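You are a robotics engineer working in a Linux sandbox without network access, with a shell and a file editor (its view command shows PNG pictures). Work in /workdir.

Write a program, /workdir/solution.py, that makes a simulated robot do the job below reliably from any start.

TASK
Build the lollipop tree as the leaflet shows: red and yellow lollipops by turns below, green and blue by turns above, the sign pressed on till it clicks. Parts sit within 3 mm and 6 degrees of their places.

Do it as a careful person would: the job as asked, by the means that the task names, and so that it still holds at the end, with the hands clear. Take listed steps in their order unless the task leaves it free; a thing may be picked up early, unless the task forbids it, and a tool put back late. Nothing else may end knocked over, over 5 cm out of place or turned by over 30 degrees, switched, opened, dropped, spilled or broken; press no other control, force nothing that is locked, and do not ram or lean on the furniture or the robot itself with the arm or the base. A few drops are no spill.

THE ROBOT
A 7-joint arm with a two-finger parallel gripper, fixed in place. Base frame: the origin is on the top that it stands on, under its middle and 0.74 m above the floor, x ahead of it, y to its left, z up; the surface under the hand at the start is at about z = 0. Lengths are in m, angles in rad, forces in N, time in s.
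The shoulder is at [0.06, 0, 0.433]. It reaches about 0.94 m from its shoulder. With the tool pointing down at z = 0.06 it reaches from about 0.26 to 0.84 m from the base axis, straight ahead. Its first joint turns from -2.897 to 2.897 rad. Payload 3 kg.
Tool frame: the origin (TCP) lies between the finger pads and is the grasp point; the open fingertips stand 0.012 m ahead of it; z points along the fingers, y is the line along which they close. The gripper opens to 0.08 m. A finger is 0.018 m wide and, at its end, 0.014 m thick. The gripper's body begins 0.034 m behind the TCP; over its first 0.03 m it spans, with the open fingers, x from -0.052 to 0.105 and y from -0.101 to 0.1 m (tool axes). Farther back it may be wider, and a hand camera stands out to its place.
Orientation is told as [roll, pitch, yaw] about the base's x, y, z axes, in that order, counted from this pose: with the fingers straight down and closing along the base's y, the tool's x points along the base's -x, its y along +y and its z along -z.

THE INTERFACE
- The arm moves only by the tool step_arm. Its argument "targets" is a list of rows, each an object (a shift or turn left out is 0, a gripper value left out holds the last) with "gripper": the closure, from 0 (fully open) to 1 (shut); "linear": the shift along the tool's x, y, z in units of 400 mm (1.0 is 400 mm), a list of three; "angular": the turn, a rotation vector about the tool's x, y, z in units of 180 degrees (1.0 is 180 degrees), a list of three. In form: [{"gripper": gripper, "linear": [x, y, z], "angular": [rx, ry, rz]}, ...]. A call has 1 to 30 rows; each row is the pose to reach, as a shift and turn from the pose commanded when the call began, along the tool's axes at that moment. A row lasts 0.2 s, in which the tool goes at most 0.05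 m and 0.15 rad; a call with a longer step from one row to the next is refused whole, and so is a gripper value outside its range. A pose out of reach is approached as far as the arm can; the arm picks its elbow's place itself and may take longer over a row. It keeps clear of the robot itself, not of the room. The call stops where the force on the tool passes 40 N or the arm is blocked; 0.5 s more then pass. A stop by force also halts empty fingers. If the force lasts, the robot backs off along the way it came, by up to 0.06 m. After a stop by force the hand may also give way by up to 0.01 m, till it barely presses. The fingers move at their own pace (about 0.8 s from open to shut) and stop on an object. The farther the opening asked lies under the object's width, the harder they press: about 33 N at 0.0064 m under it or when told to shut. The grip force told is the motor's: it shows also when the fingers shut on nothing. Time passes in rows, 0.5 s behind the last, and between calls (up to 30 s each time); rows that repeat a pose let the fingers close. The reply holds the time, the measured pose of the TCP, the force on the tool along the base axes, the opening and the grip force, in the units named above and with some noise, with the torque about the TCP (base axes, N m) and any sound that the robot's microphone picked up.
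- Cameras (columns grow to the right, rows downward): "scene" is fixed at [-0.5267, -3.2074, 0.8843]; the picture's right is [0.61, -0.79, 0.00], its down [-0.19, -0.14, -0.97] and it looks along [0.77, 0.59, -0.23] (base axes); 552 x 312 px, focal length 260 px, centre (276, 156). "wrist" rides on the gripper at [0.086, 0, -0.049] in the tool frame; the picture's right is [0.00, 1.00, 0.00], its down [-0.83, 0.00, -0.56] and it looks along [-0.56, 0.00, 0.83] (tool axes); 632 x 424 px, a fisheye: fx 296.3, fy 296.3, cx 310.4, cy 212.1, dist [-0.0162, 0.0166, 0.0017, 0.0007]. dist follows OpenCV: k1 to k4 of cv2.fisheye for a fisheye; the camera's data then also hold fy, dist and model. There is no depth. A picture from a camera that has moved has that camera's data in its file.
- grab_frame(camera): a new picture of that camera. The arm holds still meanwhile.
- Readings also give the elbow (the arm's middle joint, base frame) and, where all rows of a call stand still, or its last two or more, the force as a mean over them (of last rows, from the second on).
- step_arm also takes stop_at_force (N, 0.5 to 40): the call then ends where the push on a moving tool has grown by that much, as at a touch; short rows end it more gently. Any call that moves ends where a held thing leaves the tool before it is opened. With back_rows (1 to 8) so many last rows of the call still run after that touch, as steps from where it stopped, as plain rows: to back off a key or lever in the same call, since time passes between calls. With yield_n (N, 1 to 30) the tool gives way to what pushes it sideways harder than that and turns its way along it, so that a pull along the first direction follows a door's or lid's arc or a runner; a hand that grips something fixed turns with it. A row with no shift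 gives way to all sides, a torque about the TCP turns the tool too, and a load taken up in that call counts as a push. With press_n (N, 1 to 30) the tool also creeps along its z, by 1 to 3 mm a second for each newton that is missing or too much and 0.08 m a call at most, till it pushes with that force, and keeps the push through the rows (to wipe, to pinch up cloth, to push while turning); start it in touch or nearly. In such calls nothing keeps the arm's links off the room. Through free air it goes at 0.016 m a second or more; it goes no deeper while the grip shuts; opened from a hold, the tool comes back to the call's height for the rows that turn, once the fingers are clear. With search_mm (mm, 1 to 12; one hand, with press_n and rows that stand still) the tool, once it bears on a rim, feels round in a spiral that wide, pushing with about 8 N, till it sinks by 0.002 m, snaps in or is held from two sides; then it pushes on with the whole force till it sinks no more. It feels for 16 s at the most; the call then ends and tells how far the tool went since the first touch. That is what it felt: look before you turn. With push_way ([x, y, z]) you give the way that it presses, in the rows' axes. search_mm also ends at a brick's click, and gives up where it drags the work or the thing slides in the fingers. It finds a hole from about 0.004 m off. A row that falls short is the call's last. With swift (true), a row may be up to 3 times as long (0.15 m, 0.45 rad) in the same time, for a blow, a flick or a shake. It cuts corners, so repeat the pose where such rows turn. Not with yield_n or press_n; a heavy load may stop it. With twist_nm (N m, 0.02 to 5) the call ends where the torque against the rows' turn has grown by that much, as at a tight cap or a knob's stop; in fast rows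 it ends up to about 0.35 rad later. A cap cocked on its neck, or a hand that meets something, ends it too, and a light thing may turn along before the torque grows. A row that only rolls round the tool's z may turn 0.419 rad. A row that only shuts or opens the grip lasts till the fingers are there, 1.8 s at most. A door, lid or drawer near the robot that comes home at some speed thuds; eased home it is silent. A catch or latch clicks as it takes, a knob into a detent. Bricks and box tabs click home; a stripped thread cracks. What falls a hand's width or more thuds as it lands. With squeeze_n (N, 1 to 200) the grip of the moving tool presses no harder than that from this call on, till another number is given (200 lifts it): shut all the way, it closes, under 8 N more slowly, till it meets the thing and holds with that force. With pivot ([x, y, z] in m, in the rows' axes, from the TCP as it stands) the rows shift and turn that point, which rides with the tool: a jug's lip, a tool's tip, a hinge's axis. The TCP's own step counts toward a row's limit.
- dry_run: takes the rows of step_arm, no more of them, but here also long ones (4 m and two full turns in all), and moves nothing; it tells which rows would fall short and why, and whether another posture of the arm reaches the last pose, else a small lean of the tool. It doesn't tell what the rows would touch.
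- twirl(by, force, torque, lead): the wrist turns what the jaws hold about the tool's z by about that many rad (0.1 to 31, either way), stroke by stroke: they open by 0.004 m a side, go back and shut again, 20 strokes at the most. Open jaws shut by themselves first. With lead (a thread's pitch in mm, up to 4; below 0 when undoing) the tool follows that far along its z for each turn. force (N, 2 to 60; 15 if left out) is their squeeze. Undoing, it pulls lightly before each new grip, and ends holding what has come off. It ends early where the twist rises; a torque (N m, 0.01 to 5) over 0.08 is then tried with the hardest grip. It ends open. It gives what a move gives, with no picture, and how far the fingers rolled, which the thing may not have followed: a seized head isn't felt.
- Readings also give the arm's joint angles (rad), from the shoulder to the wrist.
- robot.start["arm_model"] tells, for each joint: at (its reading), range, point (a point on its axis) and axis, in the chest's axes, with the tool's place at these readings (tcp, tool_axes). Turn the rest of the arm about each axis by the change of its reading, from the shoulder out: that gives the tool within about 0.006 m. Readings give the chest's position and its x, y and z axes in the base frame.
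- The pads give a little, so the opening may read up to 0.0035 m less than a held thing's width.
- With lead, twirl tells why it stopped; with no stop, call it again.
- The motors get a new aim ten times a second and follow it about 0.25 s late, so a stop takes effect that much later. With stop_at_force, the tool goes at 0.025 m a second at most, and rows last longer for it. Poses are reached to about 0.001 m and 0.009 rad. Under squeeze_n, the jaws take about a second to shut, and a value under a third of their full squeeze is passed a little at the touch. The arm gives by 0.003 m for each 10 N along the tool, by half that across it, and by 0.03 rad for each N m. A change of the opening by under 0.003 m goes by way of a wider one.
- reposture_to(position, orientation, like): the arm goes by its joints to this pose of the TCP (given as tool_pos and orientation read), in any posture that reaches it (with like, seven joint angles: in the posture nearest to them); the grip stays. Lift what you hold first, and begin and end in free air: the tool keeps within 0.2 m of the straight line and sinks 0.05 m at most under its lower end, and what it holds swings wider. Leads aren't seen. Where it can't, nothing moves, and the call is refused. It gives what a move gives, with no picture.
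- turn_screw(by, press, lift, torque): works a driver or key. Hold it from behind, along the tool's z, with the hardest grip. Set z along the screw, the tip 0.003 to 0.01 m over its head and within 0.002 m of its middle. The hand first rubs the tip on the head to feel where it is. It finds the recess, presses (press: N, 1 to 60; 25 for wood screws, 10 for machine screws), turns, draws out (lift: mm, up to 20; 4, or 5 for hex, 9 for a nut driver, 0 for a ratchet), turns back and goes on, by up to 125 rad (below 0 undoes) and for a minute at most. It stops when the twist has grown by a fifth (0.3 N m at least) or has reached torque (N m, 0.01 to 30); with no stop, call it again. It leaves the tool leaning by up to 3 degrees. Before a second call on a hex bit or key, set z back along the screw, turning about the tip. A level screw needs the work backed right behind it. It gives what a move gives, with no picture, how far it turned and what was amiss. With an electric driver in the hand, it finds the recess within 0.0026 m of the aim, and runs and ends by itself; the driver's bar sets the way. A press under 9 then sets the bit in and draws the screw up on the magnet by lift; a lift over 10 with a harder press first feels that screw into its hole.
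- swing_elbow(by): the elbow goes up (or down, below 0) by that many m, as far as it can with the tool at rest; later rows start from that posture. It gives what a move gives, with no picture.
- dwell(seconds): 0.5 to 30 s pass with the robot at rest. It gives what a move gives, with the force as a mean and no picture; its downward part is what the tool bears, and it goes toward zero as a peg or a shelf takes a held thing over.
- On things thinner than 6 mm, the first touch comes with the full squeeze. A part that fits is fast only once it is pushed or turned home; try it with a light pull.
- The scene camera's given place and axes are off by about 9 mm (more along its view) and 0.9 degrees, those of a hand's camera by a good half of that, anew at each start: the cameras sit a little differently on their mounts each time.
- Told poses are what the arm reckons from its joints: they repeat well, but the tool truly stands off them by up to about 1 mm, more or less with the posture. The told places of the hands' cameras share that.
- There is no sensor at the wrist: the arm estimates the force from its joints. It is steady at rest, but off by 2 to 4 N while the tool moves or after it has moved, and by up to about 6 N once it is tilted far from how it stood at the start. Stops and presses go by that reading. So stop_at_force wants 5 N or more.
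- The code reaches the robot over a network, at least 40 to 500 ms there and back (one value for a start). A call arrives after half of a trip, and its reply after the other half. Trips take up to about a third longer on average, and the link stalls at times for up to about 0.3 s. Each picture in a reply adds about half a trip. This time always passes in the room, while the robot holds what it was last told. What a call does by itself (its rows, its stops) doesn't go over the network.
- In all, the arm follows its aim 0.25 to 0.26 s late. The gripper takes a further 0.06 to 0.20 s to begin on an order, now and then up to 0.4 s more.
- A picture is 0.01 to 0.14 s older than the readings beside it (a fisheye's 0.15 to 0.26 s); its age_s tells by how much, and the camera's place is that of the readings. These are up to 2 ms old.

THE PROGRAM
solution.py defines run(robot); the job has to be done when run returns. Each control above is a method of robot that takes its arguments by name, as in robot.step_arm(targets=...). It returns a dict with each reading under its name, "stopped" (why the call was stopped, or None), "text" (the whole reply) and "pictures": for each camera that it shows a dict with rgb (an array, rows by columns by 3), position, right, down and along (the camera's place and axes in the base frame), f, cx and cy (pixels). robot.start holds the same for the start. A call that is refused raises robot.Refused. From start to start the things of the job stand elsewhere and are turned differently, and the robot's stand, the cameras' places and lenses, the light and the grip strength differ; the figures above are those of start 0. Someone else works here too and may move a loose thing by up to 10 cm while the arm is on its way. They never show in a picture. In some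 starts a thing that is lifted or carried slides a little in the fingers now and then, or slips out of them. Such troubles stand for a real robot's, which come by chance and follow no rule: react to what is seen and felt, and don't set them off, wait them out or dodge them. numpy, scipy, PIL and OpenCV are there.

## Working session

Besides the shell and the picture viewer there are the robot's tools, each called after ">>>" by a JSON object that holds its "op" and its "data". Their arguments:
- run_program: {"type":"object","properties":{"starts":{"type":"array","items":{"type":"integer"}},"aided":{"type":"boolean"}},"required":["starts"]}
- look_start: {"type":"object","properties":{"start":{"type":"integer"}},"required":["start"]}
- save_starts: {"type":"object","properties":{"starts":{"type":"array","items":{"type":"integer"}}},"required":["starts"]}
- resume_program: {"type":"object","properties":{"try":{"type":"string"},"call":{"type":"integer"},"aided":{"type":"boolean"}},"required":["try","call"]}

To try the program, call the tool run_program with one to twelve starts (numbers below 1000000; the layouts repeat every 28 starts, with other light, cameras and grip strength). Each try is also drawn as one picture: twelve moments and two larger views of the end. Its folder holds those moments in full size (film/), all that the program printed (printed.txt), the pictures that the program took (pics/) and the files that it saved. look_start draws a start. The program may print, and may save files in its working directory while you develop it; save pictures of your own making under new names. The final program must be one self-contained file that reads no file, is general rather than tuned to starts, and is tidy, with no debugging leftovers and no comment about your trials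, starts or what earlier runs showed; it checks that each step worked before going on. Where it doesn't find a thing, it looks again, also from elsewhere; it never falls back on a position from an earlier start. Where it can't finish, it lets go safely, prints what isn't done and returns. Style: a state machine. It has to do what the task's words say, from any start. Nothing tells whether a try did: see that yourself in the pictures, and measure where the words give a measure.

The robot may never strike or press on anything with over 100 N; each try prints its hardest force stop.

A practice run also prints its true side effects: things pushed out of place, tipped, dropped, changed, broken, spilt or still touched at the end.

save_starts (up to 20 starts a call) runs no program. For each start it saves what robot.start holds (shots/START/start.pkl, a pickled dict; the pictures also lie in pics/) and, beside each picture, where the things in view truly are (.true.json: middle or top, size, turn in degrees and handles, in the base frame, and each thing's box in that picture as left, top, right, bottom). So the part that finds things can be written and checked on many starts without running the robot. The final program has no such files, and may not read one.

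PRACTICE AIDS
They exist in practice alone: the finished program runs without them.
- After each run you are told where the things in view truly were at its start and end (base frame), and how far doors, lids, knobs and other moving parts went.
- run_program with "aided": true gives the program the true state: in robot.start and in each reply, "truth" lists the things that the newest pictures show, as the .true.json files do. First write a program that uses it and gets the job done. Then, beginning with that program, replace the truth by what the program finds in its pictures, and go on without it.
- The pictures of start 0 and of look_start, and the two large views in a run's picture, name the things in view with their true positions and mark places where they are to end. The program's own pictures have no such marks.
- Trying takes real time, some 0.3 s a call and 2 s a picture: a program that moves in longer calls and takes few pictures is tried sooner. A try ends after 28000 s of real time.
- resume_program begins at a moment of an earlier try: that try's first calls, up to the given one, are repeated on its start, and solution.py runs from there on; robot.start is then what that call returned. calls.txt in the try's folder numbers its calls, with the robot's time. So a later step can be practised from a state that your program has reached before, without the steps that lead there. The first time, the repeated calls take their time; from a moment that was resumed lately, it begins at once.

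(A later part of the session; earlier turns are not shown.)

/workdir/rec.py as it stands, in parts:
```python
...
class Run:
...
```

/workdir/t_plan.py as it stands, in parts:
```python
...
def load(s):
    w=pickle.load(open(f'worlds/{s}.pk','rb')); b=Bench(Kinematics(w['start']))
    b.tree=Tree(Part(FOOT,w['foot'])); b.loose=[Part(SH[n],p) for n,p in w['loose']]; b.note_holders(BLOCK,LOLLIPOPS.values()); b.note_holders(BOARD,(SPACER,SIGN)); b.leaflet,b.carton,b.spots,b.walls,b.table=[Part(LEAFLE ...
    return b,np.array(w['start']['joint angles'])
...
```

View /workdir/tmp/m1.png

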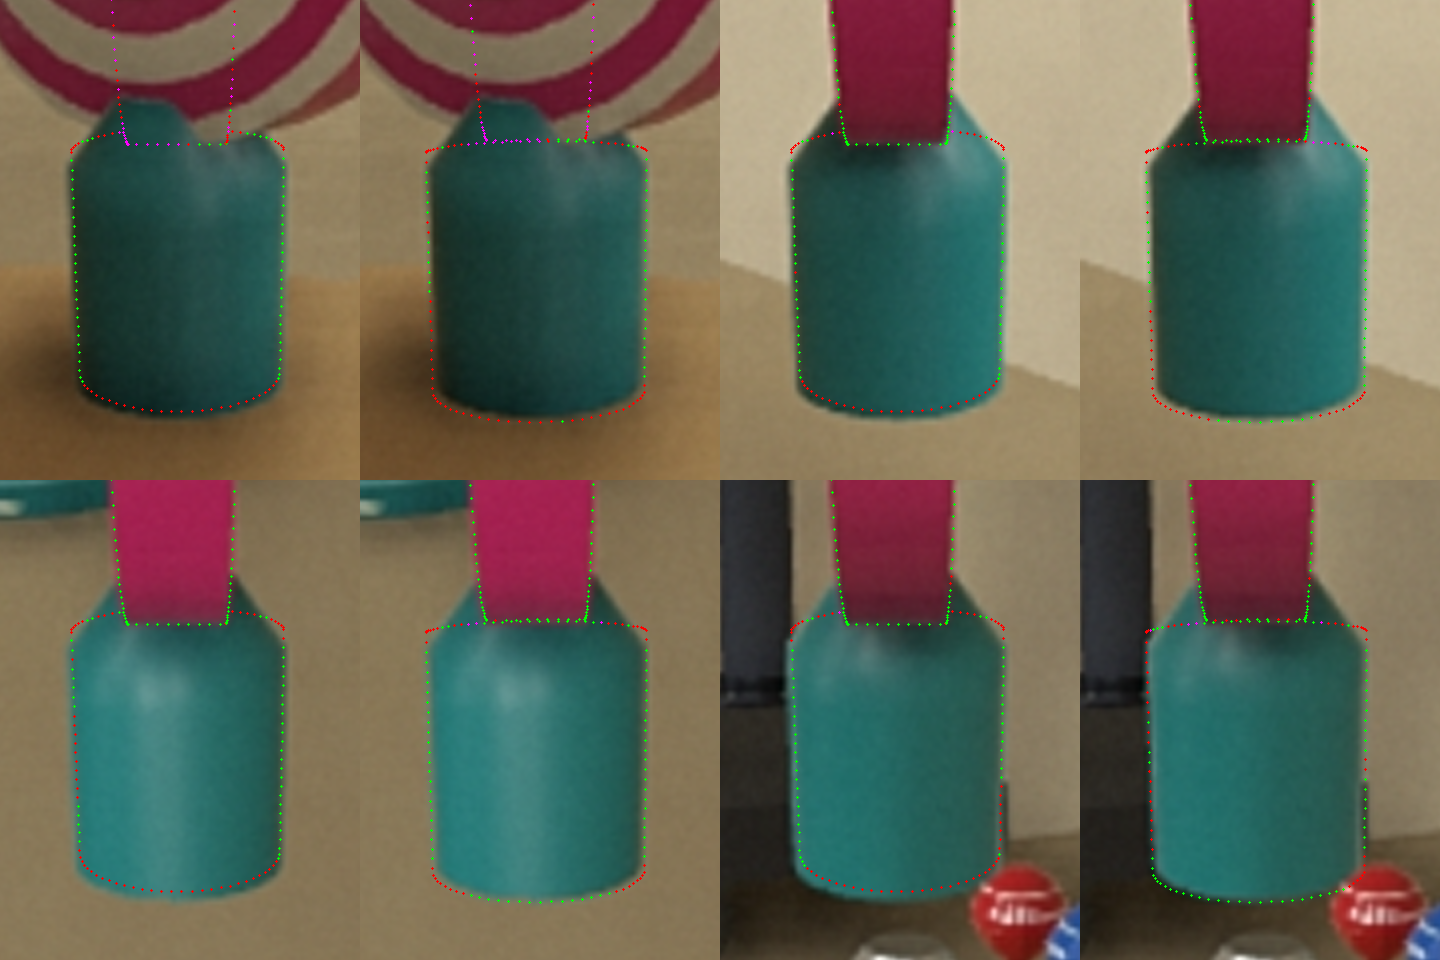

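```bash
cd /workdir; cat src/25_shapes.py; sed -n 1,200p src/30_camera.py | grep -n "def edges" -A32; python3 - <<'E'
import json,glob
f=sorted(glob.glob('shots/0/pics/*wrist.true.json')+glob.glob('shots/0/pics/*scene.true.json'))
d=json.load(open(f[0]))
for t in (d if isinstance(d,list) else d.get('things',d)):
    if any(k in str(t)[:60] for k in ('sign','spacer')): print(t)
E
```

```text
# ---------------------------------------------------------------- shapes

TABLE_RGB = np.array([150.0, 125.0, 95.0])
NO_BEADS = np.zeros((0, 4))


def linear(rgb):
    return (np.asarray(rgb, np.float32) / 255) ** 2.2


def tint(light):
    """Colour without brightness, which shadows leave alone."""
    return light / (light.sum(-1, keepdims=True) + 0.01)


class Paint:
    """A colour as it looks once the table has been balanced to TABLE_RGB. Its contrast is the
    change at an edge against the table: three numbers for the light, three for the tint, and
    one for how much a change of any other kind counts."""

    def __init__(self, rgb, hue, saturation, least_value):
        light, table = linear(rgb), linear(TABLE_RGB)
        self.contrast = np.hstack([0.6 * unit(light - table), 0.5 * unit(tint(light) - tint(table)), 0])
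        self.hue, self.saturation, self.least_value = hue, saturation, least_value

    def covers(self, hsv):
        low, high = self.hue
        return (((hsv[..., 0] - low) % 360 <= high - low) & (hsv[..., 2] >= self.least_value)
                & (hsv[..., 1] >= self.saturation[0]) & (hsv[..., 1] <= self.saturation[1]))


PAINTS = {
    'table': Paint(TABLE_RGB, (24, 46), (0.25, 0.5), 50),
    'white': Paint((190, 178, 165), (0, 360), (0.0, 0.25), 120),
    'pale': Paint((190, 178, 165), (0, 360), (0.0, 0.27), 50),
    'teal': Paint((45, 115, 112), (145, 200), (0.2, 1.0), 30),
    'pink': Paint((190, 50, 95), (320, 378), (0.25, 1.0), 60),
    'red': Paint((185, 45, 45), (348, 373), (0.5, 1.0), 60),
    'yellow': Paint((220, 170, 45), (36, 56), (0.6, 1.0), 100),
    'green': Paint((70, 135, 55), (80, 135), (0.35, 1.0), 45),
    'blue': Paint((60, 95, 160), (205, 240), (0.35, 1.0), 50),
}
WHITER = np.array([0.42, 0.53, 0.74, 0, 0, 0, 0.5])
DARKER = np.array([-0.58, -0.58, -0.58, 0, 0, 0, 0])
ANY_CONTRAST = np.array([0, 0, 0, 0, 0, 0, 1.0])


def spokes(axis, count):
    """Evenly spread unit vectors at right angles to the axis."""
    first = unit(np.cross(axis, np.eye(3)[np.argmin(np.abs(axis))]))
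    angles = np.arange(count)[:, None] * 2 * np.pi / count
    return np.cos(angles) * first + np.sin(angles) * np.cross(axis, first)


def count_round(radius, spacing):
    return int(np.clip(2 * np.pi * radius / spacing, 8, 160))


class Drum:
    """A solid cylinder. Its outline is sought by `contrast`; with None it only hides things."""

    trust = 1.0

    def __init__(self, start, end, radius, contrast):
        self.start, self.radius, self.contrast = np.array(start, float), radius, contrast
        self.axis, self.length = unit(end - self.start), norm(end - self.start)

    def outline(self, eye, spacing):
        """Points of the silhouette, with their tangents and outward directions."""
        out = spokes(self.axis, count_round(self.radius, spacing))
        pieces = []
        for height, side in ((0.0, -1), (self.length, 1)):
            rim = self.start + height * self.axis + self.radius * out
            edge = ((eye - rim) @ self.axis * side > 0) != (np.sum((eye - rim) * out, 1) > 0)
            pieces.append((rim[edge], np.cross(self.axis, out[edge]), out[edge] + side * self.axis))
        across = eye - self.start - self.axis * ((eye - self.start) @ self.axis)
        share = self.radius / max(norm(across), 1e-9)
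        heights = np.arange(spacing / 2, self.length, spacing)[:, None]
        for side in (-1, 1) if share < 1 else ():
            out = unit(across) * share + side * np.cross(self.axis, unit(across)) * np.sqrt(1 - share ** 2)
            same = np.ones_like(heights)
            pieces.append((self.start + self.radius * out + heights * self.axis, same * self.axis, same * out))
        return [np.concatenate(column) for column in zip(*pieces)]

    def crossed(self, points, ways, pad):
        """Which rays from the points meet the drum, grown by pad."""
        height, rise = (points - self.start) @ self.axis, ways @ self.axis + 1e-12
        off, drift = points - self.start - height[:, None] * self.axis, ways - rise[:, None] * self.axis
        a, b = np.sum(drift * drift, 1) + 1e-12, np.sum(off * drift, 1)
        square = b * b - a * (np.sum(off * off, 1) - (self.radius + pad) ** 2)
        root = np.sqrt(np.maximum(square, 0))
        ends = np.sort([(-pad - height) / rise, (self.length + pad - height) / rise], 0)
        enter, leave = np.maximum((-b - root) / a, ends[0]), np.minimum((root - b) / a, ends[1])
        return (square > 0) & (leave > np.maximum(enter, 0))

    def bottom(self, pose):
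        rise = pose.R[2] @ self.axis
        return pose(self.start)[2] + min(rise * self.length, 0) - self.radius * np.sqrt(max(1 - rise ** 2, 0))

    def beads(self):
        """Spheres (x, y, z, radius) that stand for the drum in clearance checks."""
        if self.length > 1.5 * self.radius:
            size = min(self.radius, self.length / 2)
            heights = np.linspace(size / 2, self.length - size / 2, int(self.length / size / 1.2) + 1)
            centres, size = self.start + heights[:, None] * self.axis, self.radius
        else:
            size = max(self.length / 2, 0.003)
            radii = np.arange(self.radius - size, 0, -0.016)
            centres = np.vstack([r * spokes(self.axis, count_round(r, 0.008 if r == radii[0] else 0.016))
                                 for r in radii]) + self.start + self.axis * self.length / 2
        return np.column_stack([centres, np.full(len(centres), size)])


class Ball:
    """A nearly round body about the origin. `girth` lists how far it reaches out in directions
    that run evenly from straight down to straight up. Being wrapped, it is not quite true."""

    trust = 0.15

    def __init__(self, girth, contrast):
        self.centre, self.girth, self.contrast = np.zeros(3), np.array(girth), contrast
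        self.radius = self.girth[len(girth) // 2]

    def outline(self, eye, spacing):
        way, share = unit(eye), min(self.radius / norm(eye), 1)
        out = spokes(way, count_round(self.radius, spacing))
        normals = share * way + np.sqrt(1 - share ** 2) * out
        reach = np.interp(np.arcsin(normals[:, 2]), np.linspace(-np.pi / 2, np.pi / 2, len(self.girth)), self.girth)
        return reach[:, None] * normals, np.cross(way, out), out

    def crossed(self, points, ways, pad):
        ahead = np.maximum(np.sum((self.centre - points) * ways, 1), 0)
        return norm(points + ahead[:, None] * ways - self.centre) < self.girth.min() + pad

    def bottom(self, pose):
        return pose.p[2] - self.girth.min()

    def beads(self):
        return np.array([[*self.centre, self.radius]])


class Slab:
    """A box that reaches `half` each way from its pose."""

    trust = 1.0

    def __init__(self, pose, half, contrast=None):
        self.pose, self.half, self.contrast = pose, np.array(half), contrast

    def outline(self, eye, spacing):
        eye, pieces = self.pose.inverse()(eye), [(np.zeros((0, 3)),) * 3]
        for k, sides in itertools.product(range(3), itertools.product((-1, 1), repeat=2)):
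            out, steps = np.insert(sides, k, 0), np.arange(-self.half[k], self.half[k], spacing)[:, None]
            if np.sum(out * eye > self.half) == 1:
                along, same = self.pose.R[:, k], np.ones_like(steps)
                pieces.append((self.pose(out * self.half) + steps * along, same * along, same * (self.pose.R @ out)))
        return [np.concatenate(column) for column in zip(*pieces)]

    def crossed(self, points, ways, pad):
        back = self.pose.inverse()
        return boxes_between(np.array([[-self.half, self.half]]), back(points), back(points + ways), pad)

    def beads(self):
        return NO_BEADS


class Hole:
    """The dark mouth of a bore, seen only from near its axis."""

    contrast, trust = DARKER, 1.0

    def __init__(self, centre, axis, radius):
        self.centre, self.axis, self.radius = np.array(centre, float), axis, radius

    def outline(self, eye, spacing):
        facing = unit(eye - self.centre) @ self.axis > 0.7
        out = spokes(self.axis, count_round(self.radius, spacing / 2))[:None if facing else 0]
        return self.centre + self.radius * out, np.cross(self.axis, out), out


class Shape:
    """A part's solids and holes in its own frame, whose z runs up along the part. The core points
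    show its paint, over a patch of about the radius `size`. The marks tell how the part lies: each is
    a paint, points along the axis and a radius beyond which it ends. At `rest` on a table, its middle
    has that height and its axis that tilt. It looks the same again after a turn by `period`. A long
    part has a shape of its own for its head, by which it is held."""

    def __init__(self, name, paint, solids, holes=(), core=(), size=0.0, marks=(), rest=(0.005, 0.0), period=0.0):
        self.name, self.paint, self.solids, self.holes = name, paint, solids, list(holes)
        self.core, self.size, self.marks, self.period = np.array(core, float), size, marks, period
        self.rest, self.head = rest, self
        self.beads = np.vstack([solid.beads() for solid in solids])
        centres, radii = self.beads[:, :3], self.beads[:, 3:]
        self.box = np.array([[np.min(centres - radii, 0, initial=0), np.max(centres + radii, 0, initial=0)]])

    def spins(self):
        """Turns about its axis from which a fit reaches any other."""
        return np.arange(-self.period / 2, self.period / 2 - 0.01, np.pi / 16) if self.period else [0.0]

    def crossed(self, points, ways, pad):
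        return np.any([solid.crossed(points, ways, pad) for solid in self.solids], 0)

    def covers(self, points, eye):
        """Which of its points are hidden by a solid that they do not lie in."""
        ways = unit(eye - points)
        return np.any([solid.crossed(points, ways, 0.0015) & ~solid.crossed(points, -ways, 0.0)
                       for solid in self.solids], 0)

    def outline(self, eye, spacing):
        """The visible edges from this eye: points, tangents, outward directions, contrasts, trust."""
        drawn = [item for item in self.solids + self.holes if item.contrast is not None]
        pieces = [item.outline(eye, spacing) for item in drawn]
        points, tangents, outward = (np.concatenate(column) for column in zip(*pieces))
        owner = np.repeat(np.arange(len(drawn)), [len(piece[0]) for piece in pieces])
        contrast = np.array([item.contrast for item in drawn])[owner]
        trust = np.array([item.trust for item in drawn])[owner]
        hole = np.array([isinstance(item, Hole) for item in drawn])[owner]
        ways = unit(eye - points)
        seen = ~self.crossed(points + 0.004 * hole[:, None] * ways, ways, -0.0002)
        for solid in self.solids:
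            if solid.contrast is not None:
                alike = (contrast == solid.contrast).all(1) & (owner != drawn.index(solid)) & ~hole
                seen &= ~(alike & solid.crossed(points, -ways, 0.0007))
        return points[seen], tangents[seen], outward[seen], contrast[seen], trust[seen]
87:    def edges(self, pixels, normals, contrast, reach):
88-        """Offsets along the normals to the nearest fitting edges, and how strong these are."""
89-        steps = np.arange(-reach - 2, reach + 2.01, 0.5)
90-        line = pixels[:, None] + steps[:, None] * normals[:, None]
91-        beside = (normals[:, ::-1] * [1, -1])[:, None]
92-        profile = sum(self.sample(self.light, line + k * beside) for k in (-1, 0, 1)) / 3
93-        level = ndimage.uniform_filter1d(profile.mean(2), 17, axis=1, mode='nearest')[..., None] + 0.004
94-        drop = -ndimage.gaussian_filter1d(np.concatenate([profile, tint(profile)], 2), 1.4, 1, 1, mode='nearest')
95-        drop = np.concatenate([drop[..., :3] * 232 / level ** 0.55, drop[..., 3:] * 600], 2)
96-        strength = np.maximum(np.sum(drop * contrast[:, None, :6], 2), contrast[:, 6:] * norm(drop[..., :3]))
97-        peak = (strength[:, 1:-1] >= strength[:, :-2]) & (strength[:, 1:-1] >= strength[:, 2:])
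98-        merit = peak * (np.minimum(strength, 40) * np.exp(-0.5 * (steps / reach) ** 2))[:, 1:-1]
99-        row, best = np.arange(len(pixels)), merit.argmax(1) + 1
100-        before, at, after = (strength[row, best + k] for k in (-1, 0, 1))
101-        shift = np.clip(0.25 * (before - after) / np.minimum(before - 2 * at + after, -1e-9), -0.5, 0.5)
102-        return steps[best] + shift, at * (merit.max(1) > 0)
{'name': 'spacer tube', 'centre': [0.839, -0.059, 0.034], 'size': [0.022, 0.022, 0.044], 'yaw': 2.0, 'tilt': 0, 'foot_top_z': [0.012, 0.056]}
```

```bash
cd /workdir; cat harness.py | cut -c1-200 | head -90; grep -h -m3 -i "sign" shots/*/pics/*.true.json | head -0; python3 - <<'E'
import json,glob
for f in sorted(glob.glob('shots/*/pics/*.true.json'))[:8]:
    d=json.load(open(f))
    for t in (d if isinstance(d,list) else d.get('things',d)):
        if 'sign' in t.get('name',''): print(t)
E
```

```text
# ================= DEV HARNESS
import pickle as _pk, time as _tm, sys as _sys, traceback as _tb
class _Rec:
    def __init__(s, robot):
        s._r, s.start, s.Refused, s.n, s.clock = robot, robot.start, robot.Refused, 0, 0
        s.f = open('rec.pkl', 'wb'); _pk.dump(('start', {}, robot.start), s.f)
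    def __getattr__(s, name):
        def f(**kw):
            s.n += 1
            try: r = getattr(s._r, name)(**kw)
            except s.Refused as e:
                _pk.dump((name, kw, str(e)), s.f); _log('   REFUSED', name, e); raise
            _pk.dump((name, kw, r), s.f); s.f.flush()
            if r.get('stopped') or r.get('heard'): _log('   call', s.n, name, 'stopped:', (r.get('stopped') or '')[:60], 'heard:', r.get('heard'), r.get('contact_force'))
            s.clock = r.get('clock', getattr(s, 'clock', 0))
            return r
        return f
_LOG = None
def _log(*a):
    print(*a, file=_LOG or _sys.stdout, flush=True)
def _f(p): return np.round(np.array(p) * 1000, 1).tolist()
_print = print
def _instrument(rec):
    g = globals()
    def wrap_state(name):
        fn = getattr(Job, name)
        def w(self, *a, **k):
            t = _tm.time(); n = rec.n
            _log(f'[{n}] t={getattr(rec, "clock", 0):.0f} {name}', self.part.shape.name if self.part else '')
            _SNAP[n] = (name, _dumps(self)); _pk.dump((n, name, _SNAP[n][1]), _SF); _SF.flush()
            try: r = fn(self, *a, **k)
            except Setback as e: _log('   SETBACK', e, '|', (self.arm.stopped or '')[:70]); raise
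            except Exception: _log('   SETBACK CRASH', _tb.format_exc()); raise
            if name in ('choose', 'carry') and r.__name__ in ('approach', 'align'): _log('   route', self.part.shape.name, _f(self.part.pose.p), _fmt(self.socket), _fmt(self.route.choice), round(self.
            if name == 'lay_down': _log('   laid', _fmt(self.route.choice), round(self.route.cost, 2), f'{_tm.time() - t:.1f}s')
            if name == 'take_stock': b = self.bench; _log('   loose', [(p.shape.name[:6] + '!' * p.astray, _f(p.pose.p)) for p in b.loose], 'foot', _f(b.tree.stack[0].pose.p), 'err', _f(self.arm.rig.e
            return r
        w.__name__ = name; setattr(Job, name, w)
    for name in _STATES: 
        if hasattr(Job, name): wrap_state(name)
    bf = g['best_fit']
    def best_fit(shape, poses, views, *a, **k):
        p, s = bf(shape, poses, views, *a, **k)
        if len(views) <= 3:
            d = poses[0].inverse() @ p.pose; held = views[0].told is views[0].rig.seat
            _log(f'   fit@{rec.n} {"held " * held}{shape.name} x{len(poses)} score {s:.2f} shift', _f(p.pose.p - poses[0].p), 'turn', np.round(np.degrees(turn_of(d.R)), 1).tolist())
        if True:
            _FITS.append((rec.n, shape.name + '*' * (views[0].told is views[0].rig.seat), p.pose.R, p.pose.p, poses[0].R, poses[0].p, s, views[0].rig.error, views[0].rig.gains, views[0].rig.seat.R, vi
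        return p, s
    g['best_fit'] = best_fit
    def after(owner, name, show):
        fn = getattr(owner, name) if owner else g[name]
        def w(*a, **k):
            r = fn(*a, **k); _log('   ' + name, show(r, *a)); return r
        setattr(owner, name, w) if owner else g.__setitem__(name, w)
    after(None, 'has_moved', lambda r, *a: r)
    after(None, 'gauged', lambda r, load, *a: r and _f(r.pose(r.shape.box[0, 0] * UP) - load.pose(r.shape.box[0, 0] * UP)))
    after(None, 'along_streak', lambda r, *a: round(float(r[1]), 2))
    after(Job, 'push', lambda r, *a: round(r * 1000, 1))
    after(Tree, 'twist', lambda r, *a: round(np.degrees(r), 1))
    after(Bench, 'travel', lambda r, *a: r and [round(float(p.p[2]), 2) for p in a[0].kinematics.poses(np.array(r))])
    sp = g['support']
    def support(part, *a, **k):
        r = sp(part, *a, **k)
        if part.shape is POLE_END: _log('   pole', r)
        return r
    g['support'] = support
def _fmt(c):
    if isinstance(c, tuple): return '(' + ' '.join(_fmt(x) for x in c) + ')'
    if isinstance(c, Part): return str(_f(c.middle())) + str(np.round(c.pose.axis, 2))
    return c if isinstance(c, str) else c.name if isinstance(c, Shape) else '' if c is None or isinstance(c, Grip) else str(round(float(c), 2))
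_FITS = []; _SNAP = {}; _SF = None
import io as _io
_SH = {s.name: s for s in [FOOT, LARGE_TIER, SMALL_TIER, SPACER, SIGN, BLOCK, BOARD, LEAFLET, *LOLLIPOPS.values()]}
_GR = {g: ('grip', t, s.name, i) for t in list(globals()) if t.endswith('GRIPS') for s, gs in globals()[t].items() for i, g in enumerate(gs)}
def _dumps(job):
    f = _io.BytesIO(); p = _pk.Pickler(f)
    def pid(o):
        if isinstance(o, Shape): return ('shape', o.name)
        if isinstance(o, Grip): return _GR[o]
        if isinstance(o, _Rec): return ('robot',)
        if isinstance(o, View) and o is not job.load_view: return ('none',)
        if job.load_view is not None and (o is job.load_view.light): return ('none',)
        if job.load_view is not None and (o is job.load_view.rgb): return ('rgb', o.astype(np.uint8).tobytes(), o.shape)
        if isinstance(o, type) and o.__name__ in globals() and globals()[o.__name__] is o: return ('class', o.__name__)
        if o is job: return ('job',)
    p.persistent_id = pid; p.dump(job.__dict__); return f.getvalue()
def _loads(b, rec):
{'name': 'swirl sign', 'centre': [0.1, 0.314, 0.051], 'size': [0.056, 0.019, 0.078], 'yaw': -142.0, 'tilt': 0, 'foot_top_z': [0.012, 0.09]}
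{'name': 'swirl sign', 'centre': [0.1, 0.314, 0.051], 'size': [0.056, 0.019, 0.078], 'yaw': -142.0, 'tilt': 0, 'foot_top_z': [0.012, 0.09], 'box': [245, -120, 312, -55]}
{'name': 'swirl sign', 'centre': [0.909, -0.04, 0.051], 'size': [0.056, 0.019, 0.078], 'yaw': 80.0, 'tilt': 0, 'foot_top_z': [0.012, 0.09]}
{'name': 'swirl sign', 'centre': [0.909, -0.04, 0.051], 'size': [0.056, 0.019, 0.078], 'yaw': 80.0, 'tilt': 0, 'foot_top_z': [0.012, 0.09], 'box': [179, 295, 202, 312]}
```

```bash
cd /workdir; cat src/57_grips.py; grep -n "def refind" -A22 src/60_bench.py
```

```text
# ---------------------------------------------------------------- grips

FULL_TURN = np.arange(0, 2 * np.pi, np.pi / 18)
BACK_OFF = Pose(p=(0, 0, -0.035))
LOOSE_TOP = 0.125
ENTRY_GAP = 0.008
TIP_CLEARANCE = 0.0025
ASIDE = 'aside'
EXITS = list(itertools.product((0.0, 0.04, 0.08), (0.0, 1.0)))


class Grip:
    """How a part is taken: where on its axis, how far short of that the tool stays, how wide the
    part is there, how far the fingers open, and the tool's leans (pitch, roll) against that axis,
    of which those nearest to the ideal pitch are best. A part that isn't round names the yaws from
    which it may be taken; the closing fingers turn it square if it is flat."""

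    def __init__(self, height, short, width, opening, pitches, rolls=(0.0,), yaws=FULL_TURN, ideal=0.0, flat=False):
        self.height, self.short, self.width, self.opening = height, short, width, opening
        self.leans, self.yaws, self.ideal, self.flat = list(itertools.product(pitches, rolls)), yaws, ideal, flat

    def cost(self, lean):
        """Leaning and shallow grips are less sure."""
        return (1.5 * (abs(lean[0]) - self.ideal) ** 2 + (0.3 if self.ideal else 4) * lean[1] ** 2
                + (self.short / 0.015) ** 2)

    def tool(self, yaw, lean):
        """The tool's pose in the part's frame."""
        return Pose(tool_axes(yaw, *lean), self.height * UP) @ Pose(p=-self.short * UP)

    def askew(self, yaw):
        """How far the closing fingers turn the part."""
        return wrap(yaw, np.pi) if self.flat else 0.0


def either_way(*angles):
    return sorted({sign * angle for angle in angles for sign in (1, -1)})


STEEP = (0.6, 0.7, 0.8, 0.9, 1.0, 1.1, 1.25, 1.5)
ACROSS = either_way(0.7, 1.0, 1.3, 1.55, 1.85, 2.2)
EDGE_ON = np.array([np.pi / 2, -np.pi / 2])
FACE_ON = np.add.outer([0, np.pi], np.arange(-5, 6) * np.pi / 18).ravel()
TIER_PITCHES = (0, 0.15, 0.3, -0.2, -0.35)
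SIGN_PITCHES = (0, 0.25, 0.45, 0.6, 0.75, 0.9, -0.3)
GRIPS = {LARGE_TIER: [Grip(0.031, 0, 0.026, 0.04, TIER_PITCHES)],
         SMALL_TIER: [Grip(0.028, 0, 0.026, 0.038, TIER_PITCHES)],
         SPACER: [Grip(0.037, 0, 0.0216, 0.036, (0, 0.25, 0.45, 0.6, 0.75, -0.3))],
         SIGN: [Grip(SIGN_MIDDLE, short, 0.008, 0.066, SIGN_PITCHES, yaws=FACE_ON, flat=True)
                for short in (0.006, 0.013)]}
LYING_GRIPS = {SPACER: [Grip(0.028, 0, 0.0216, 0.036, STEEP)],
               SIGN: [Grip(0.011, 0, 0.0186, 0.034, STEEP, yaws=EDGE_ON)]}
ASIDE_GRIPS = {SPACER: [Grip(0.022, 0, 0.0216, 0.034, ACROSS, ideal=1.55),
                        Grip(0.022, 0, 0.044, 0.056, (0, np.pi), either_way(np.pi / 2), ideal=1.55)],
               SIGN: [Grip(0.011, 0, 0.0186, 0.032, ACROSS, yaws=EDGE_ON, ideal=1.55),
                      Grip(SIGN_MIDDLE, 0, 0.056, 0.068, either_way(1.2, 1.55, 1.9), either_way(0, 0.3, 0.6, 0.9),
                           EDGE_ON, ideal=1.55)]}
for lollipop in LOLLIPOPS.values():
    GRIPS[lollipop] = [Grip(0, -0.002, 0.032, 0.041, (-0.38, -0.3, -0.2, 0, 0.2, 0.3, 0.4, 0.5, 0.6, 0.8),
                            either_way(0, 0.15, 0.3))]
    LYING_GRIPS[lollipop] = [Grip(0, 0, 0.032, 0.046, (0.4, 0.5) + STEEP, either_way(0, 0.3))]
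    ASIDE_GRIPS[lollipop] = [Grip(0, 0.002, 0.032, 0.043, [0.3, 0.5] + ACROSS, either_way(0, 0.35, 0.7, 1), ideal=1.4),
                             Grip(-0.045, 0, 2 * STICK_RADIUS, 0.015, ACROSS, ideal=1.4),
                             Grip(-0.07, 0, 2 * STICK_RADIUS, 0.015, ACROSS, ideal=1.4),
                             Grip(0, 0.016, 0.031, 0.04, ACROSS, either_way(0.9, 1.2, 1.57), ideal=1.4),
                             Grip(0, 0.0195, 0.028, 0.04, ACROSS, either_way(0.9, 1.2, 1.57), ideal=1.4)]


def takes(part, aim):
    """The ways to take the part, each a grip and a lean, the best ones first. A part that is only
    to be put ASIDE may be taken in more ways than one that is to go onto the tree."""
    grips = GRIPS[part.shape]
    if part.shape in LYING_GRIPS and not (part.stands() and part.shape in SEATS):
        grips = ASIDE_GRIPS[part.shape] if aim is ASIDE else grips if part.stands() else LYING_GRIPS[part.shape]
    return sorted(((grip, lean) for grip in grips for lean in grip.leans), key=lambda take: take[0].cost(take[1]))


def pick_route(part, grip, yaw, lean, draw=0.0, slant=0.0):
    """The way to a part. Near the table, the fingers stop short by as much as they have to. A part that
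    lies may first be drawn along its length, and may be lifted at a slant, along the fingers."""
    grasp = part.pose @ grip.tool(yaw, lean)
    shortfall = max(TIP_CLEARANCE - lowest(grasp, finger_boxes(grip.opening)).min(), 0)
    grasp = grasp @ Pose(p=UP * shortfall / min(grasp.axis[2], -0.5))
    up, out = UP + slant * grasp.axis * FLAT / min(grasp.axis[2], -0.5), outwards(grasp.p)
    first = 0.035 * part.pose.axis if part.stands() else draw * part.pose.axis + 0.004 * UP if draw else 0.035 * up
    off = grasp.shifted(first)
    rise = max(LOOSE_TOP - first[2] - part.bottom(), 0.02)
    hover = off.shifted(rise * up + unit(out) * np.clip(0.27 - norm(out), 0, 0.04))
    cost = 2 * grip.askew(yaw) ** 2 + (shortfall / 0.009) ** 6 + 8 * draw + 0.1 * slant
    cost += np.inf if grasp.axis[2] > -0.5 or shortfall > 0.0108 else 0
    return Route(hover, grasp @ BACK_OFF, grasp, off, (grip, yaw, lean, draw, slant), cost)


def pick_routes(part, grip, lean):
    steep = (yaw for yaw in grip.yaws if (part.pose @ grip.tool(yaw, lean)).axis[2] < -0.5)
    return [route for yaw in steep if (route := pick_route(part, grip, yaw, lean)).cost < 3]


def snags(part, route, obstacles):
    """Whether the part would catch on something as it is taken away by this route."""
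    shifts = np.vstack([np.linspace(a.p, b.p, 10) for a, b in ((route.contact, route.off), (route.off, route.hover))])
    swept = part.beads()[:, None, :3] + shifts - route.contact.p
    return np.min(obstacles.from_points(swept) - part.beads()[:, 3:]) < -0.002


def wriggled(part, route, obstacles):
    """The route with its yaw and lean varied a little, to where the hand has most room."""
    def merit(other):
        return hand_room([other.contact], grip.opening, obstacles)[0] - 0.05 * other.cost

    for step in (0.1, 0.1, 0.05, 0.03):
        grip, yaw, lean = route.choice[:3]
        angles = [yaw, *lean] + step * np.array(list(itertools.product((0, 1, -1), repeat=3)))
        route = max((pick_route(part, grip, yaw, (pitch, roll)) for yaw, pitch, roll in angles), key=merit)
    return route


def pole_route(tree, shape, hold, yaw):
    """The way onto the pole, as far down as the palm allows. The yaw counts from the part below."""
    goal = tree.seat(shape, tree.guide.pose.yaw + yaw)
    seated = goal @ hold.inverse()
    entry = seated.shifted(UP * (POLE_TOP + ENTRY_GAP - goal.p[2]))
    into_palm = seated.inverse()(goal.p * FLAT + POLE_TOP * UP)[2] + PALM - 0.002 - 0.005 * norm(seated.axis * FLAT)
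    end = seated if shape is SIGN else seated.shifted(UP * max(into_palm / seated.axis[2], 0))
    return Route(entry.shifted(0.04 * UP), entry, end, end @ BACK_OFF, yaw, 0.0)


def socket_route(tree, hold, socket, spin):
    """The way into a socket. A tier that hangs askew levels under the push, which sets the depth."""
    goal = tree.lollipop_seat(*socket) @ upright((0, 0, 0), spin)
    seated = goal @ hold.inverse()
    entry = seated.shifted(goal.axis * (SOCKET_DEPTH + ENTRY_GAP))
    end = seated.shifted(goal.axis * (goal.axis @ (tree.lollipop_seat(*socket, level=True).p - goal.p)))
    outward = unit(end.R[:, 0] * FLAT) @ unit(goal.axis * FLAT)
    return Route(entry.shifted(goal.axis * 0.04), entry, end, end @ BACK_OFF, spin, 1 - outward)


def home_route(tree, load, socket, choice):
    return socket_route(tree, load.pose, socket, choice) if socket else pole_route(tree, load.shape, load.pose, choice)


def home_routes(tree, load, socket):
    """The ways by which a part so held may go to its place."""
    eighths, foot = np.arange(8) * np.pi / 4, tree.stack[0].pose
    turns = {LARGE_TIER: eighths + np.pi / 8 + bearing(foot.p) - foot.yaw, SMALL_TIER: eighths, SIGN: eighths[::2]}
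    routes = [home_route(tree, load, socket, choice) for choice in turns.get(load.shape, FULL_TURN)]
    return [route for route in routes if route.cost < 0.95]


def rest_routes(load, spot, most_lean):
    """Ways to set a held part down on the table, turned ever further round: standing if it can stand,
    else as flat as the hand gets it. A route's choice is the part as it then comes to rest."""
    routes, shape, hanging = [], load.shape, TOOL_DOWN @ load.pose.axis
    stands = shape in TIER_PAINTS or shape in SEATS and hanging[2] > 0.8
    height, tilt = (shape.core.mean(0)[2], 0.0) if stands else shape.rest
    level = unit(hanging * FLAT + [-0.05, 0, 0])
    lean = turn_of(turn_onto(hanging, np.sin(tilt) * level + np.cos(tilt) * UP))
    for yaw in FULL_TURN[::2]:
        axes = turn(UP * yaw) @ turn(unit(lean) * min(norm(lean), most_lean)) @ TOOL_DOWN
        held = Part(shape, Pose(axes) @ load.pose)
        contact = Pose(axes, spot - held.middle() * FLAT + (0.001 - held.bottom()) * UP)
        contact.p[2] += max(TIP_CLEARANCE - lowest(contact, finger_boxes(0.05)).min(), 0)
        rest = upright(spot + height * UP, yaw + bearing(level) + np.pi / 2) @ Pose(turn([tilt, 0, 0]))
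        routes.append(Route(contact.shifted(LOOSE_TOP * UP), contact.shifted(0.02 * UP), contact, contact @ BACK_OFF,
                            Part(shape, rest @ Pose(p=-shape.core.mean(0))), 0.0))
    return routes


def retake_route(rest):
    """The way to take up again what has been set down by this route."""
    part = rest.choice
    if part.stands():
        return rest
    return pick_route(part, LYING_GRIPS[part.shape][0], -np.pi / 2, (part.shape.rest[1] - 0.56, 0.0))
72:    def refind(self, part, views):
73-        """The loose part as these near views show it, and how well the last of them bears it out."""
74-        others = self.parts(but=part)
75-        shape, spread = (part.shape, LYING) if part.astray else (part.shape.head, STANDING)
76-        found, score = best_fit(shape, [part.pose], views, others, spread)
77-        if score < 0.8:
78-            spun = [part.pose @ upright((0, 0, 0), spin) for spin in shape.spins()]
79-            other, better = (fallen_part(shape, part.middle(), views, others) if part.astray
80-                             else best_fit(shape, spun, views, others, spread))
81-            found = other if better > score + 0.1 else found
82-        return found, likeness(Part(shape.head, found.pose), views[-1:], others, within=3.0)
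83-
84-    def plausible(self, part):
85-        """Whether the part is not known already, no print on leaflet or carton, and not often sought in vain."""
86-        middle, printed = part.middle(), Obstacles(self.carton, [slab for sheet in self.leaflet for slab in sheet.slabs()])
87-        known = [other.middle() for other in self.tree.parts() + self.loose]
88-        return (all(norm(place - middle) > 0.02 for place in known)
89-                and printed.from_points(middle) > 0.007
90-                and sum(norm(place - middle) < 0.02 for place in self.mirages) < 3)
91-
92-    def note_holders(self, shape, contents):
93-        """Locates blocks or the peg board by what stands in them. Emptied ones are taken to stay put."""
94-        parts = [part for part in self.loose if part.shape in contents and not part.astray]
```

```bash
cd /workdir; python3 - <<'E'
from rec import *
R=Run('028s52')
for n in range(96,106):
    c=R.calls[n]; print(n,c[0],str(c[1])[:70], isinstance(c[2],dict) and (c[2].get('finger_gap'),c[2].get('clock'),c[2].get('stopped')))
E
python3 rec.py 028s52 3 1 - 206 208 210 255 74 80
```

```text
96 step_arm {'targets': [{'linear': [0.002704276028588637, 0.0010492644470157676,  (0.0214, 176.4, None)
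97 step_arm {'targets': [{'gripper': 0.55}]} (0.0355, 177.5, None)
98 step_arm {'targets': [{'linear': [-5.551115123125783e-16, 0.0, -0.0437499999999 (0.0355, 179.8, None)
99 grab_frame {'camera': 'wrist'} (None, None, None)
100 reposture_to {'position': [0.5384588300678582, 0.023017157750602868, 0.329999969209 (0.0355, 181.4, None)
101 reposture_to {'position': [0.7019187877832165, -0.057625962729113245, 0.32999999676 (0.0355, 185.7, None)
102 reposture_to {'position': [0.7019187957056595, -0.05762596343822689, 0.153000215839 (0.0355, 187.1, None)
103 step_arm {'targets': [{'gripper': 0.525}]} (0.0435, 188.5, None)
104 step_arm {'targets': [{'gripper': 0.0}]} (0.0797, 189.8, None)
105 grab_frame {'camera': 'wrist'} (None, None, None)
```

View /workdir/tmp/m1.png

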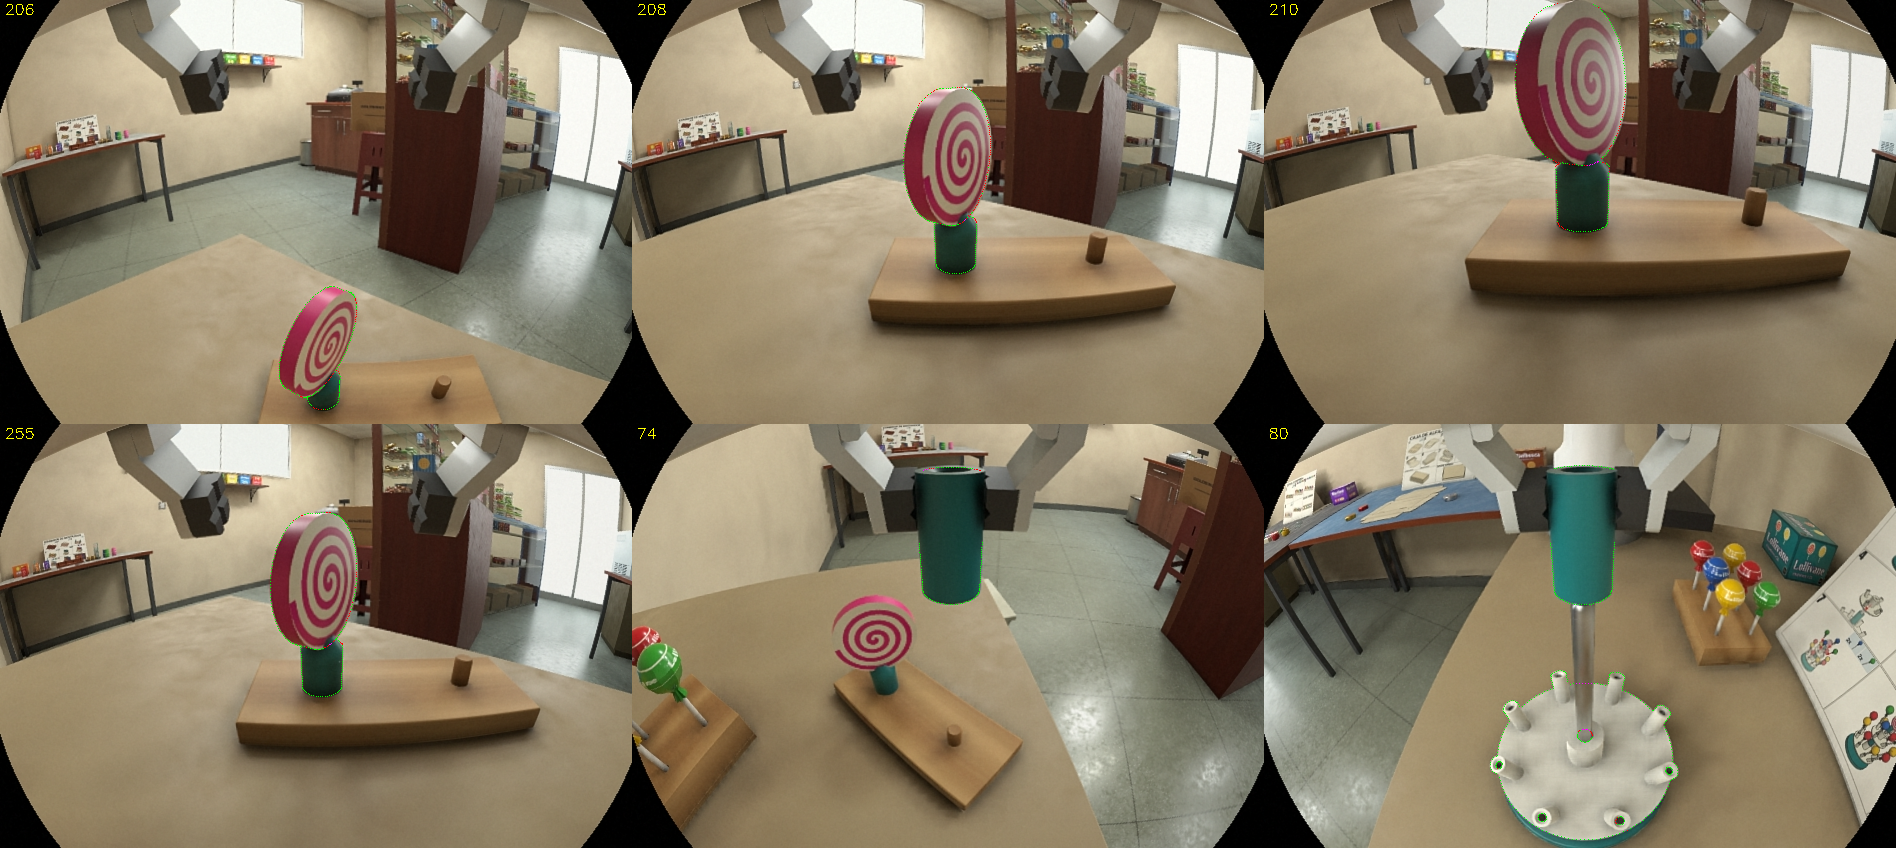

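```bash
cd /workdir; python3 t_rep.py 028s40 | cut -c1-150 | head -70; grep -h "loose" runs/028_start40/log.txt runs/028_start52/log.txt runs/028_start41/log.txt runs/028_start59/log.txt | sed 's/.*foot/foot/' | cut -c1-150 | awk '!s[$0]++' | head -20; grep -n "def calibrate" -A32 src/60_bench.py
```

```text
[33] stock 16 [] TRUE []
[33] large tier [258.6, 57.0, -0.0]  ( 3.32 (0.0 0.0) 0.0 0.0) 0.96
[60] thread SETBACK The large tier did not go onto the pole. | stopped in row 7: the force on the tool changed by as much 
[77] ok
[77] spacer [825.5, 109.3, 12.0]  ( 2.27 (-0.3 0.0) 0.0 0.0) 0.04
[100] thread SETBACK The spacer did not go onto the pole. | stopped in row 6: the force on the tool changed by as much as w
[114] ok
[114] small tier [661.9, -26.9, 0.0]  ( 0.7 (0.0 0.0) 0.0 0.0) 0.04
[134] thread SETBACK The small tier did not go onto the pole. | stopped in row 8: the force on the tool changed by as much 
[148] ok
[148] sign [890.2, 81.4, 12.0]  ( 0.0 (0.45 0.0) 0.0 0.0) 0.34
[173] ok
[173] red lollipop [629.5, 132.9, 89.0] (large tier 5.0) ( 2.27 (0.0 0.0) 0.0 0.0) 0.32
[209] ok
[209] yellow lollipop [635.6, 183.8, 89.0] (large tier 4.0) ( 3.49 (-0.2 0.0) 0.0 0.0) 0.32
[240] ok
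[240] red lollipop [731.4, 172.4, 89.0] (large tier 3.0) ( 0.7 (-0.2 0.0) 0.0 0.0) 0.32
[271] ok
[271] yellow lollipop [676.5, 130.0, 89.0] (large tier 6.0) ( 2.09 (0.0 0.0) 0.0 0.0) 0.32
[301] ok
[301] yellow lollipop [152.9, 292.7, 89.0] (large tier 2.0) ( 1.92 (-0.3 0.0) 0.0 0.0) 0.78
[329] ok
[329] red lollipop [198.6, 274.2, 89.0] (large tier 7.0) ( 3.67 (0.3 0.15) 0.0 0.0) 1.14
[358] ok
[358] red lollipop [136.5, 244.6, 89.0] (large tier 1.0) ( 3.67 (-0.2 0.15) 0.0 0.0) 2.4
[358] approach SETBACK The hand did not get through. |
[397] stock 6 [] TRUE []
[397] red lollipop [137.3, 245.8, 89.0] (large tier 1.0) ( 0.52 (0.0 0.15) 0.0 0.0) 2.22
[397] approach SETBACK The hand did not get through. |
[436] stock 6 [] TRUE []
[436] red lollipop [136.1, 246.1, 89.0] (large tier 1.0) ( 0.52 (0.0 0.15) 0.0 0.0) 3.34
[436] approach SETBACK The hand did not get through. |
[475] stock 6 [] TRUE []
[475] red lollipop [136.2, 245.4, 89.0] (large tier 1.0) ( 3.67 (-0.2 0.0) 0.0 0.0) 3.56
[475] approach SETBACK The hand did not get through. |
[513] stock 6 [] TRUE []
[513] yellow lollipop [225.7, 211.6, 89.0] (large tier 0.0) ( 3.49 (-0.2 0.0) 0.0 0.0) 1.46
[549] ok
[549] blue lollipop [180.3, 231.3, 89.0] aside ( 2.97 (0.5 0.0) 0.0 0.0) 2.1
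[562] lay_down
[606] stock 5 ['blu[641, -36, 16]t81'] TRUE []
[606] red lollipop [137.1, 244.0, 89.0] (large tier 1.0) ( 4.19 (0.5 0.0) 0.0 0.0) 0.53
[639] ok
[639] blue lollipop [641.0, -36.3, 16.0] (small tier 3.0) ( 4.54 (0.6 0.3) 0.0 0.0) 0.77
[672] ok
[672] green lollipop [724.6, 122.2, 89.0] (small tier 2.0) ( 1.92 (0.0 0.0) 0.0 0.0) 0.32
[702] ok
[702] green lollipop [242.8, 256.4, 89.0] (small tier 0.0) ( 4.01 (0.4 0.0) 0.0 0.0) 0.34
[702] approach SETBACK The green lollipop is not where it was. |
[746] stock 2 [] TRUE []
[746] green lollipop [243.6, 258.4, 89.0] (small tier 0.0) ( 3.49 (0.4 0.0) 0.0 0.0) 0.39
[771] plant SETBACK The stick did not meet the bottom of its socket. | stopped in row 9: the force on the tool changed by 
[792] ok
[792] blue lollipop [682.9, 178.2, 89.0] (small tier 1.0) ( 2.09 (0.0 0.0) 0.0 0.0) 0.32
[822] ok
[850] stock 0 [] TRUE []
[850] finish
foot [454.3, 60.9, -0.0] err [2.6, 1.8, -8.4, 4.1, 3.0, -1.7] stack [0] filled 0 leaflet 1 spots 33 39.0s
foot [453.9, 61.4, 0.0] err [2.6, 1.8, -8.4, 4.1, 3.0, -1.7] stack [0, -14, -95, -58, 121] filled 6 leaflet 1 spots 51 33.8s
foot [453.9, 61.6, 0.0] err [2.6, 1.8, -8.4, 4.1, 3.0, -1.7] stack [0, -13, -95, -58, 120] filled 6 leaflet 1 spots 51 560.0s
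foot [453.9, 61.4, 0.0] err [2.6, 1.8, -8.4, 4.1, 3.0, -1.7] stack [0, -14, -95, -58, 120] filled 6 leaflet 1 spots 51 30.8s
foot [454.1, 61.5, 0.0] err [2.6, 1.8, -8.4, 4.1, 3.0, -1.7] stack [0, -13, -95, -58, 120] filled 6 leaflet 1 spots 51 28.7s
foot [453.9, 61.1, 0.0] err [2.6, 1.8, -8.4, 4.1, 3.0, -1.7] stack [0, -11, -95, -55, 120] filled 7 leaflet 1 spots 44 35.9s
foot [454.8, 61.1, 0.0] err [2.6, 1.8, -8.4, 4.1, 3.0, -1.7] stack [0, -15, -95, -59, 121] filled 10 leaflet 1 spots 48 20.5s
foot [454.0, 61.9, 0.0] err [2.6, 1.8, -8.4, 4.1, 3.0, -1.7] stack [0, -16, -95, -60, 121] filled 12 leaflet 1 spots 50 13.3s
foot [539.5, 23.1, 0.0] err [-0.3, -2.6, 1.6, -4.9, 3.3, 6.0] stack [0] filled 0 leaflet 1 spots 49 66.9s
foot [539.1, 22.9, 0.0] err [-0.3, -2.6, 1.6, -4.9, 3.3, 6.0] stack [0, 25, 15] filled 0 leaflet 1 spots 61 33.8s
foot [538.9, 23.1, 0.0] err [-0.3, -2.6, 1.6, -4.9, 3.3, 6.0] stack [0, 25, 15] filled 0 leaflet 1 spots 59 33.5s
foot [539.5, 22.6, 0.0] err [-0.3, -2.6, 1.6, -4.9, 3.3, 6.0] stack [0, 25, 15, 160] filled 0 leaflet 1 spots 64 24.2s
foot [539.7, 22.6, 0.0] err [-0.3, -2.6, 1.6, -4.9, 3.3, 6.0] stack [0, 25, 15, 160] filled 0 leaflet 1 spots 64 42.9s
foot [539.7, 22.4, 0.0] err [-0.3, -2.6, 1.6, -4.9, 3.3, 6.0] stack [0, 25, 15, 160] filled 0 leaflet 1 spots 67 33.4s
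foot [539.3, 22.6, 0.0] err [-0.3, -2.6, 1.6, -4.9, 3.3, 6.0] stack [0, 25, 15, 160] filled 0 leaflet 1 spots 65 33.8s
foot [539.5, 23.0, 0.0] err [-0.3, -2.6, 1.6, -4.9, 3.3, 6.0] stack [0, 25, 15, 160] filled 0 leaflet 1 spots 67 33.1s
foot [539.5, 22.5, 0.0] err [-0.3, -2.6, 1.6, -4.9, 3.3, 6.0] stack [0, 25, 15, 160] filled 0 leaflet 1 spots 65 30.2s
foot [539.7, 22.6, 0.0] err [-0.3, -2.6, 1.6, -4.9, 3.3, 6.0] stack [0, 25, 15, 160] filled 0 leaflet 1 spots 66 57.0s
foot [539.6, 22.6, 0.0] err [-0.3, -2.6, 1.6, -4.9, 3.3, 6.0] stack [0, 25, 15, 160] filled 0 leaflet 1 spots 68 69.6s
foot [539.6, 22.6, 0.0] err [-0.3, -2.6, 1.6, -4.9, 3.3, 6.0] stack [0, 25, 15, 160] filled 0 leaflet 1 spots 62 63.9s
33:    def calibrate(self, views, place):
34-        """Solves the camera's seat and colour from views of the foot and the tiers, and finds the table
35-        and the wall behind it. Tells whether the foot is truly at that place."""
36-        rig, parts = views[0].rig, [Part(FOOT, upright(place))]
37-        fit(parts, views, reaches=(12, 8, 5, 3), calibrate=True)
38-        rig.gains = table_gains(views, parts[0])
39-        if likeness(parts[0], views, within=2.0) < 0.4:
40-            rig.error, rig.gains = np.zeros(6), None
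41-            return False
42-        self.tree, self.table = Tree(parts[0]), table_frame(Chart(views, place, CHART_REACH), place)
43-        self.walls = [Slab(self.table @ Pose(p=(TABLE_DEPTH + 2, 0, 0)), (2, 2, 2))]
44-        chart = Chart(views, place, CHART_REACH, self.table)
45-        for shape in TIER_PAINTS:
46-            parts += [part for score, part in self.standing(shape, chart)[:1] if score > 0.6]
47-            fit(parts, views, reaches=(4, 3, 2, 2), calibrate=True)
48-        return True
49-
50-    def standing(self, shape, chart):
51-        """What may be parts of this shape that stand as they were laid out: (likeness, part), best first."""
52-        found = []
53-        for place in standing_places(shape, chart):
54-            reaches, least = ((8, 5, 3, 2), 0.7) if shape in SEATS else ((4, 3, 2, 2), 0.25)
55-            head, score = best_fit(shape.head, [upright(place, yaw) for yaw in shape.spins()],
56-                                   nearest_views(place, chart.views), self.tree.parts() + self.leaflet, reaches=reaches, within=1.8)
57-            found += [(score, Part(shape, head.pose))] if score > least else []
58-        return sorted(found, key=lambda entry: -entry[0])
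59-
60-    def fallen(self, shape, chart, known):
61-        """Like standing, for parts other than the known ones that have come down anyhow or have stuck on the pole."""
62-        others, found = self.tree.parts() + self.leaflet, []
63-        for place in fallen_places(shape, chart):
64-            if all(norm(part.middle() - place) > 0.02 for part in known + others):
65-                found.append(fallen_part(shape, place, nearest_views(place, chart.views), others))
```

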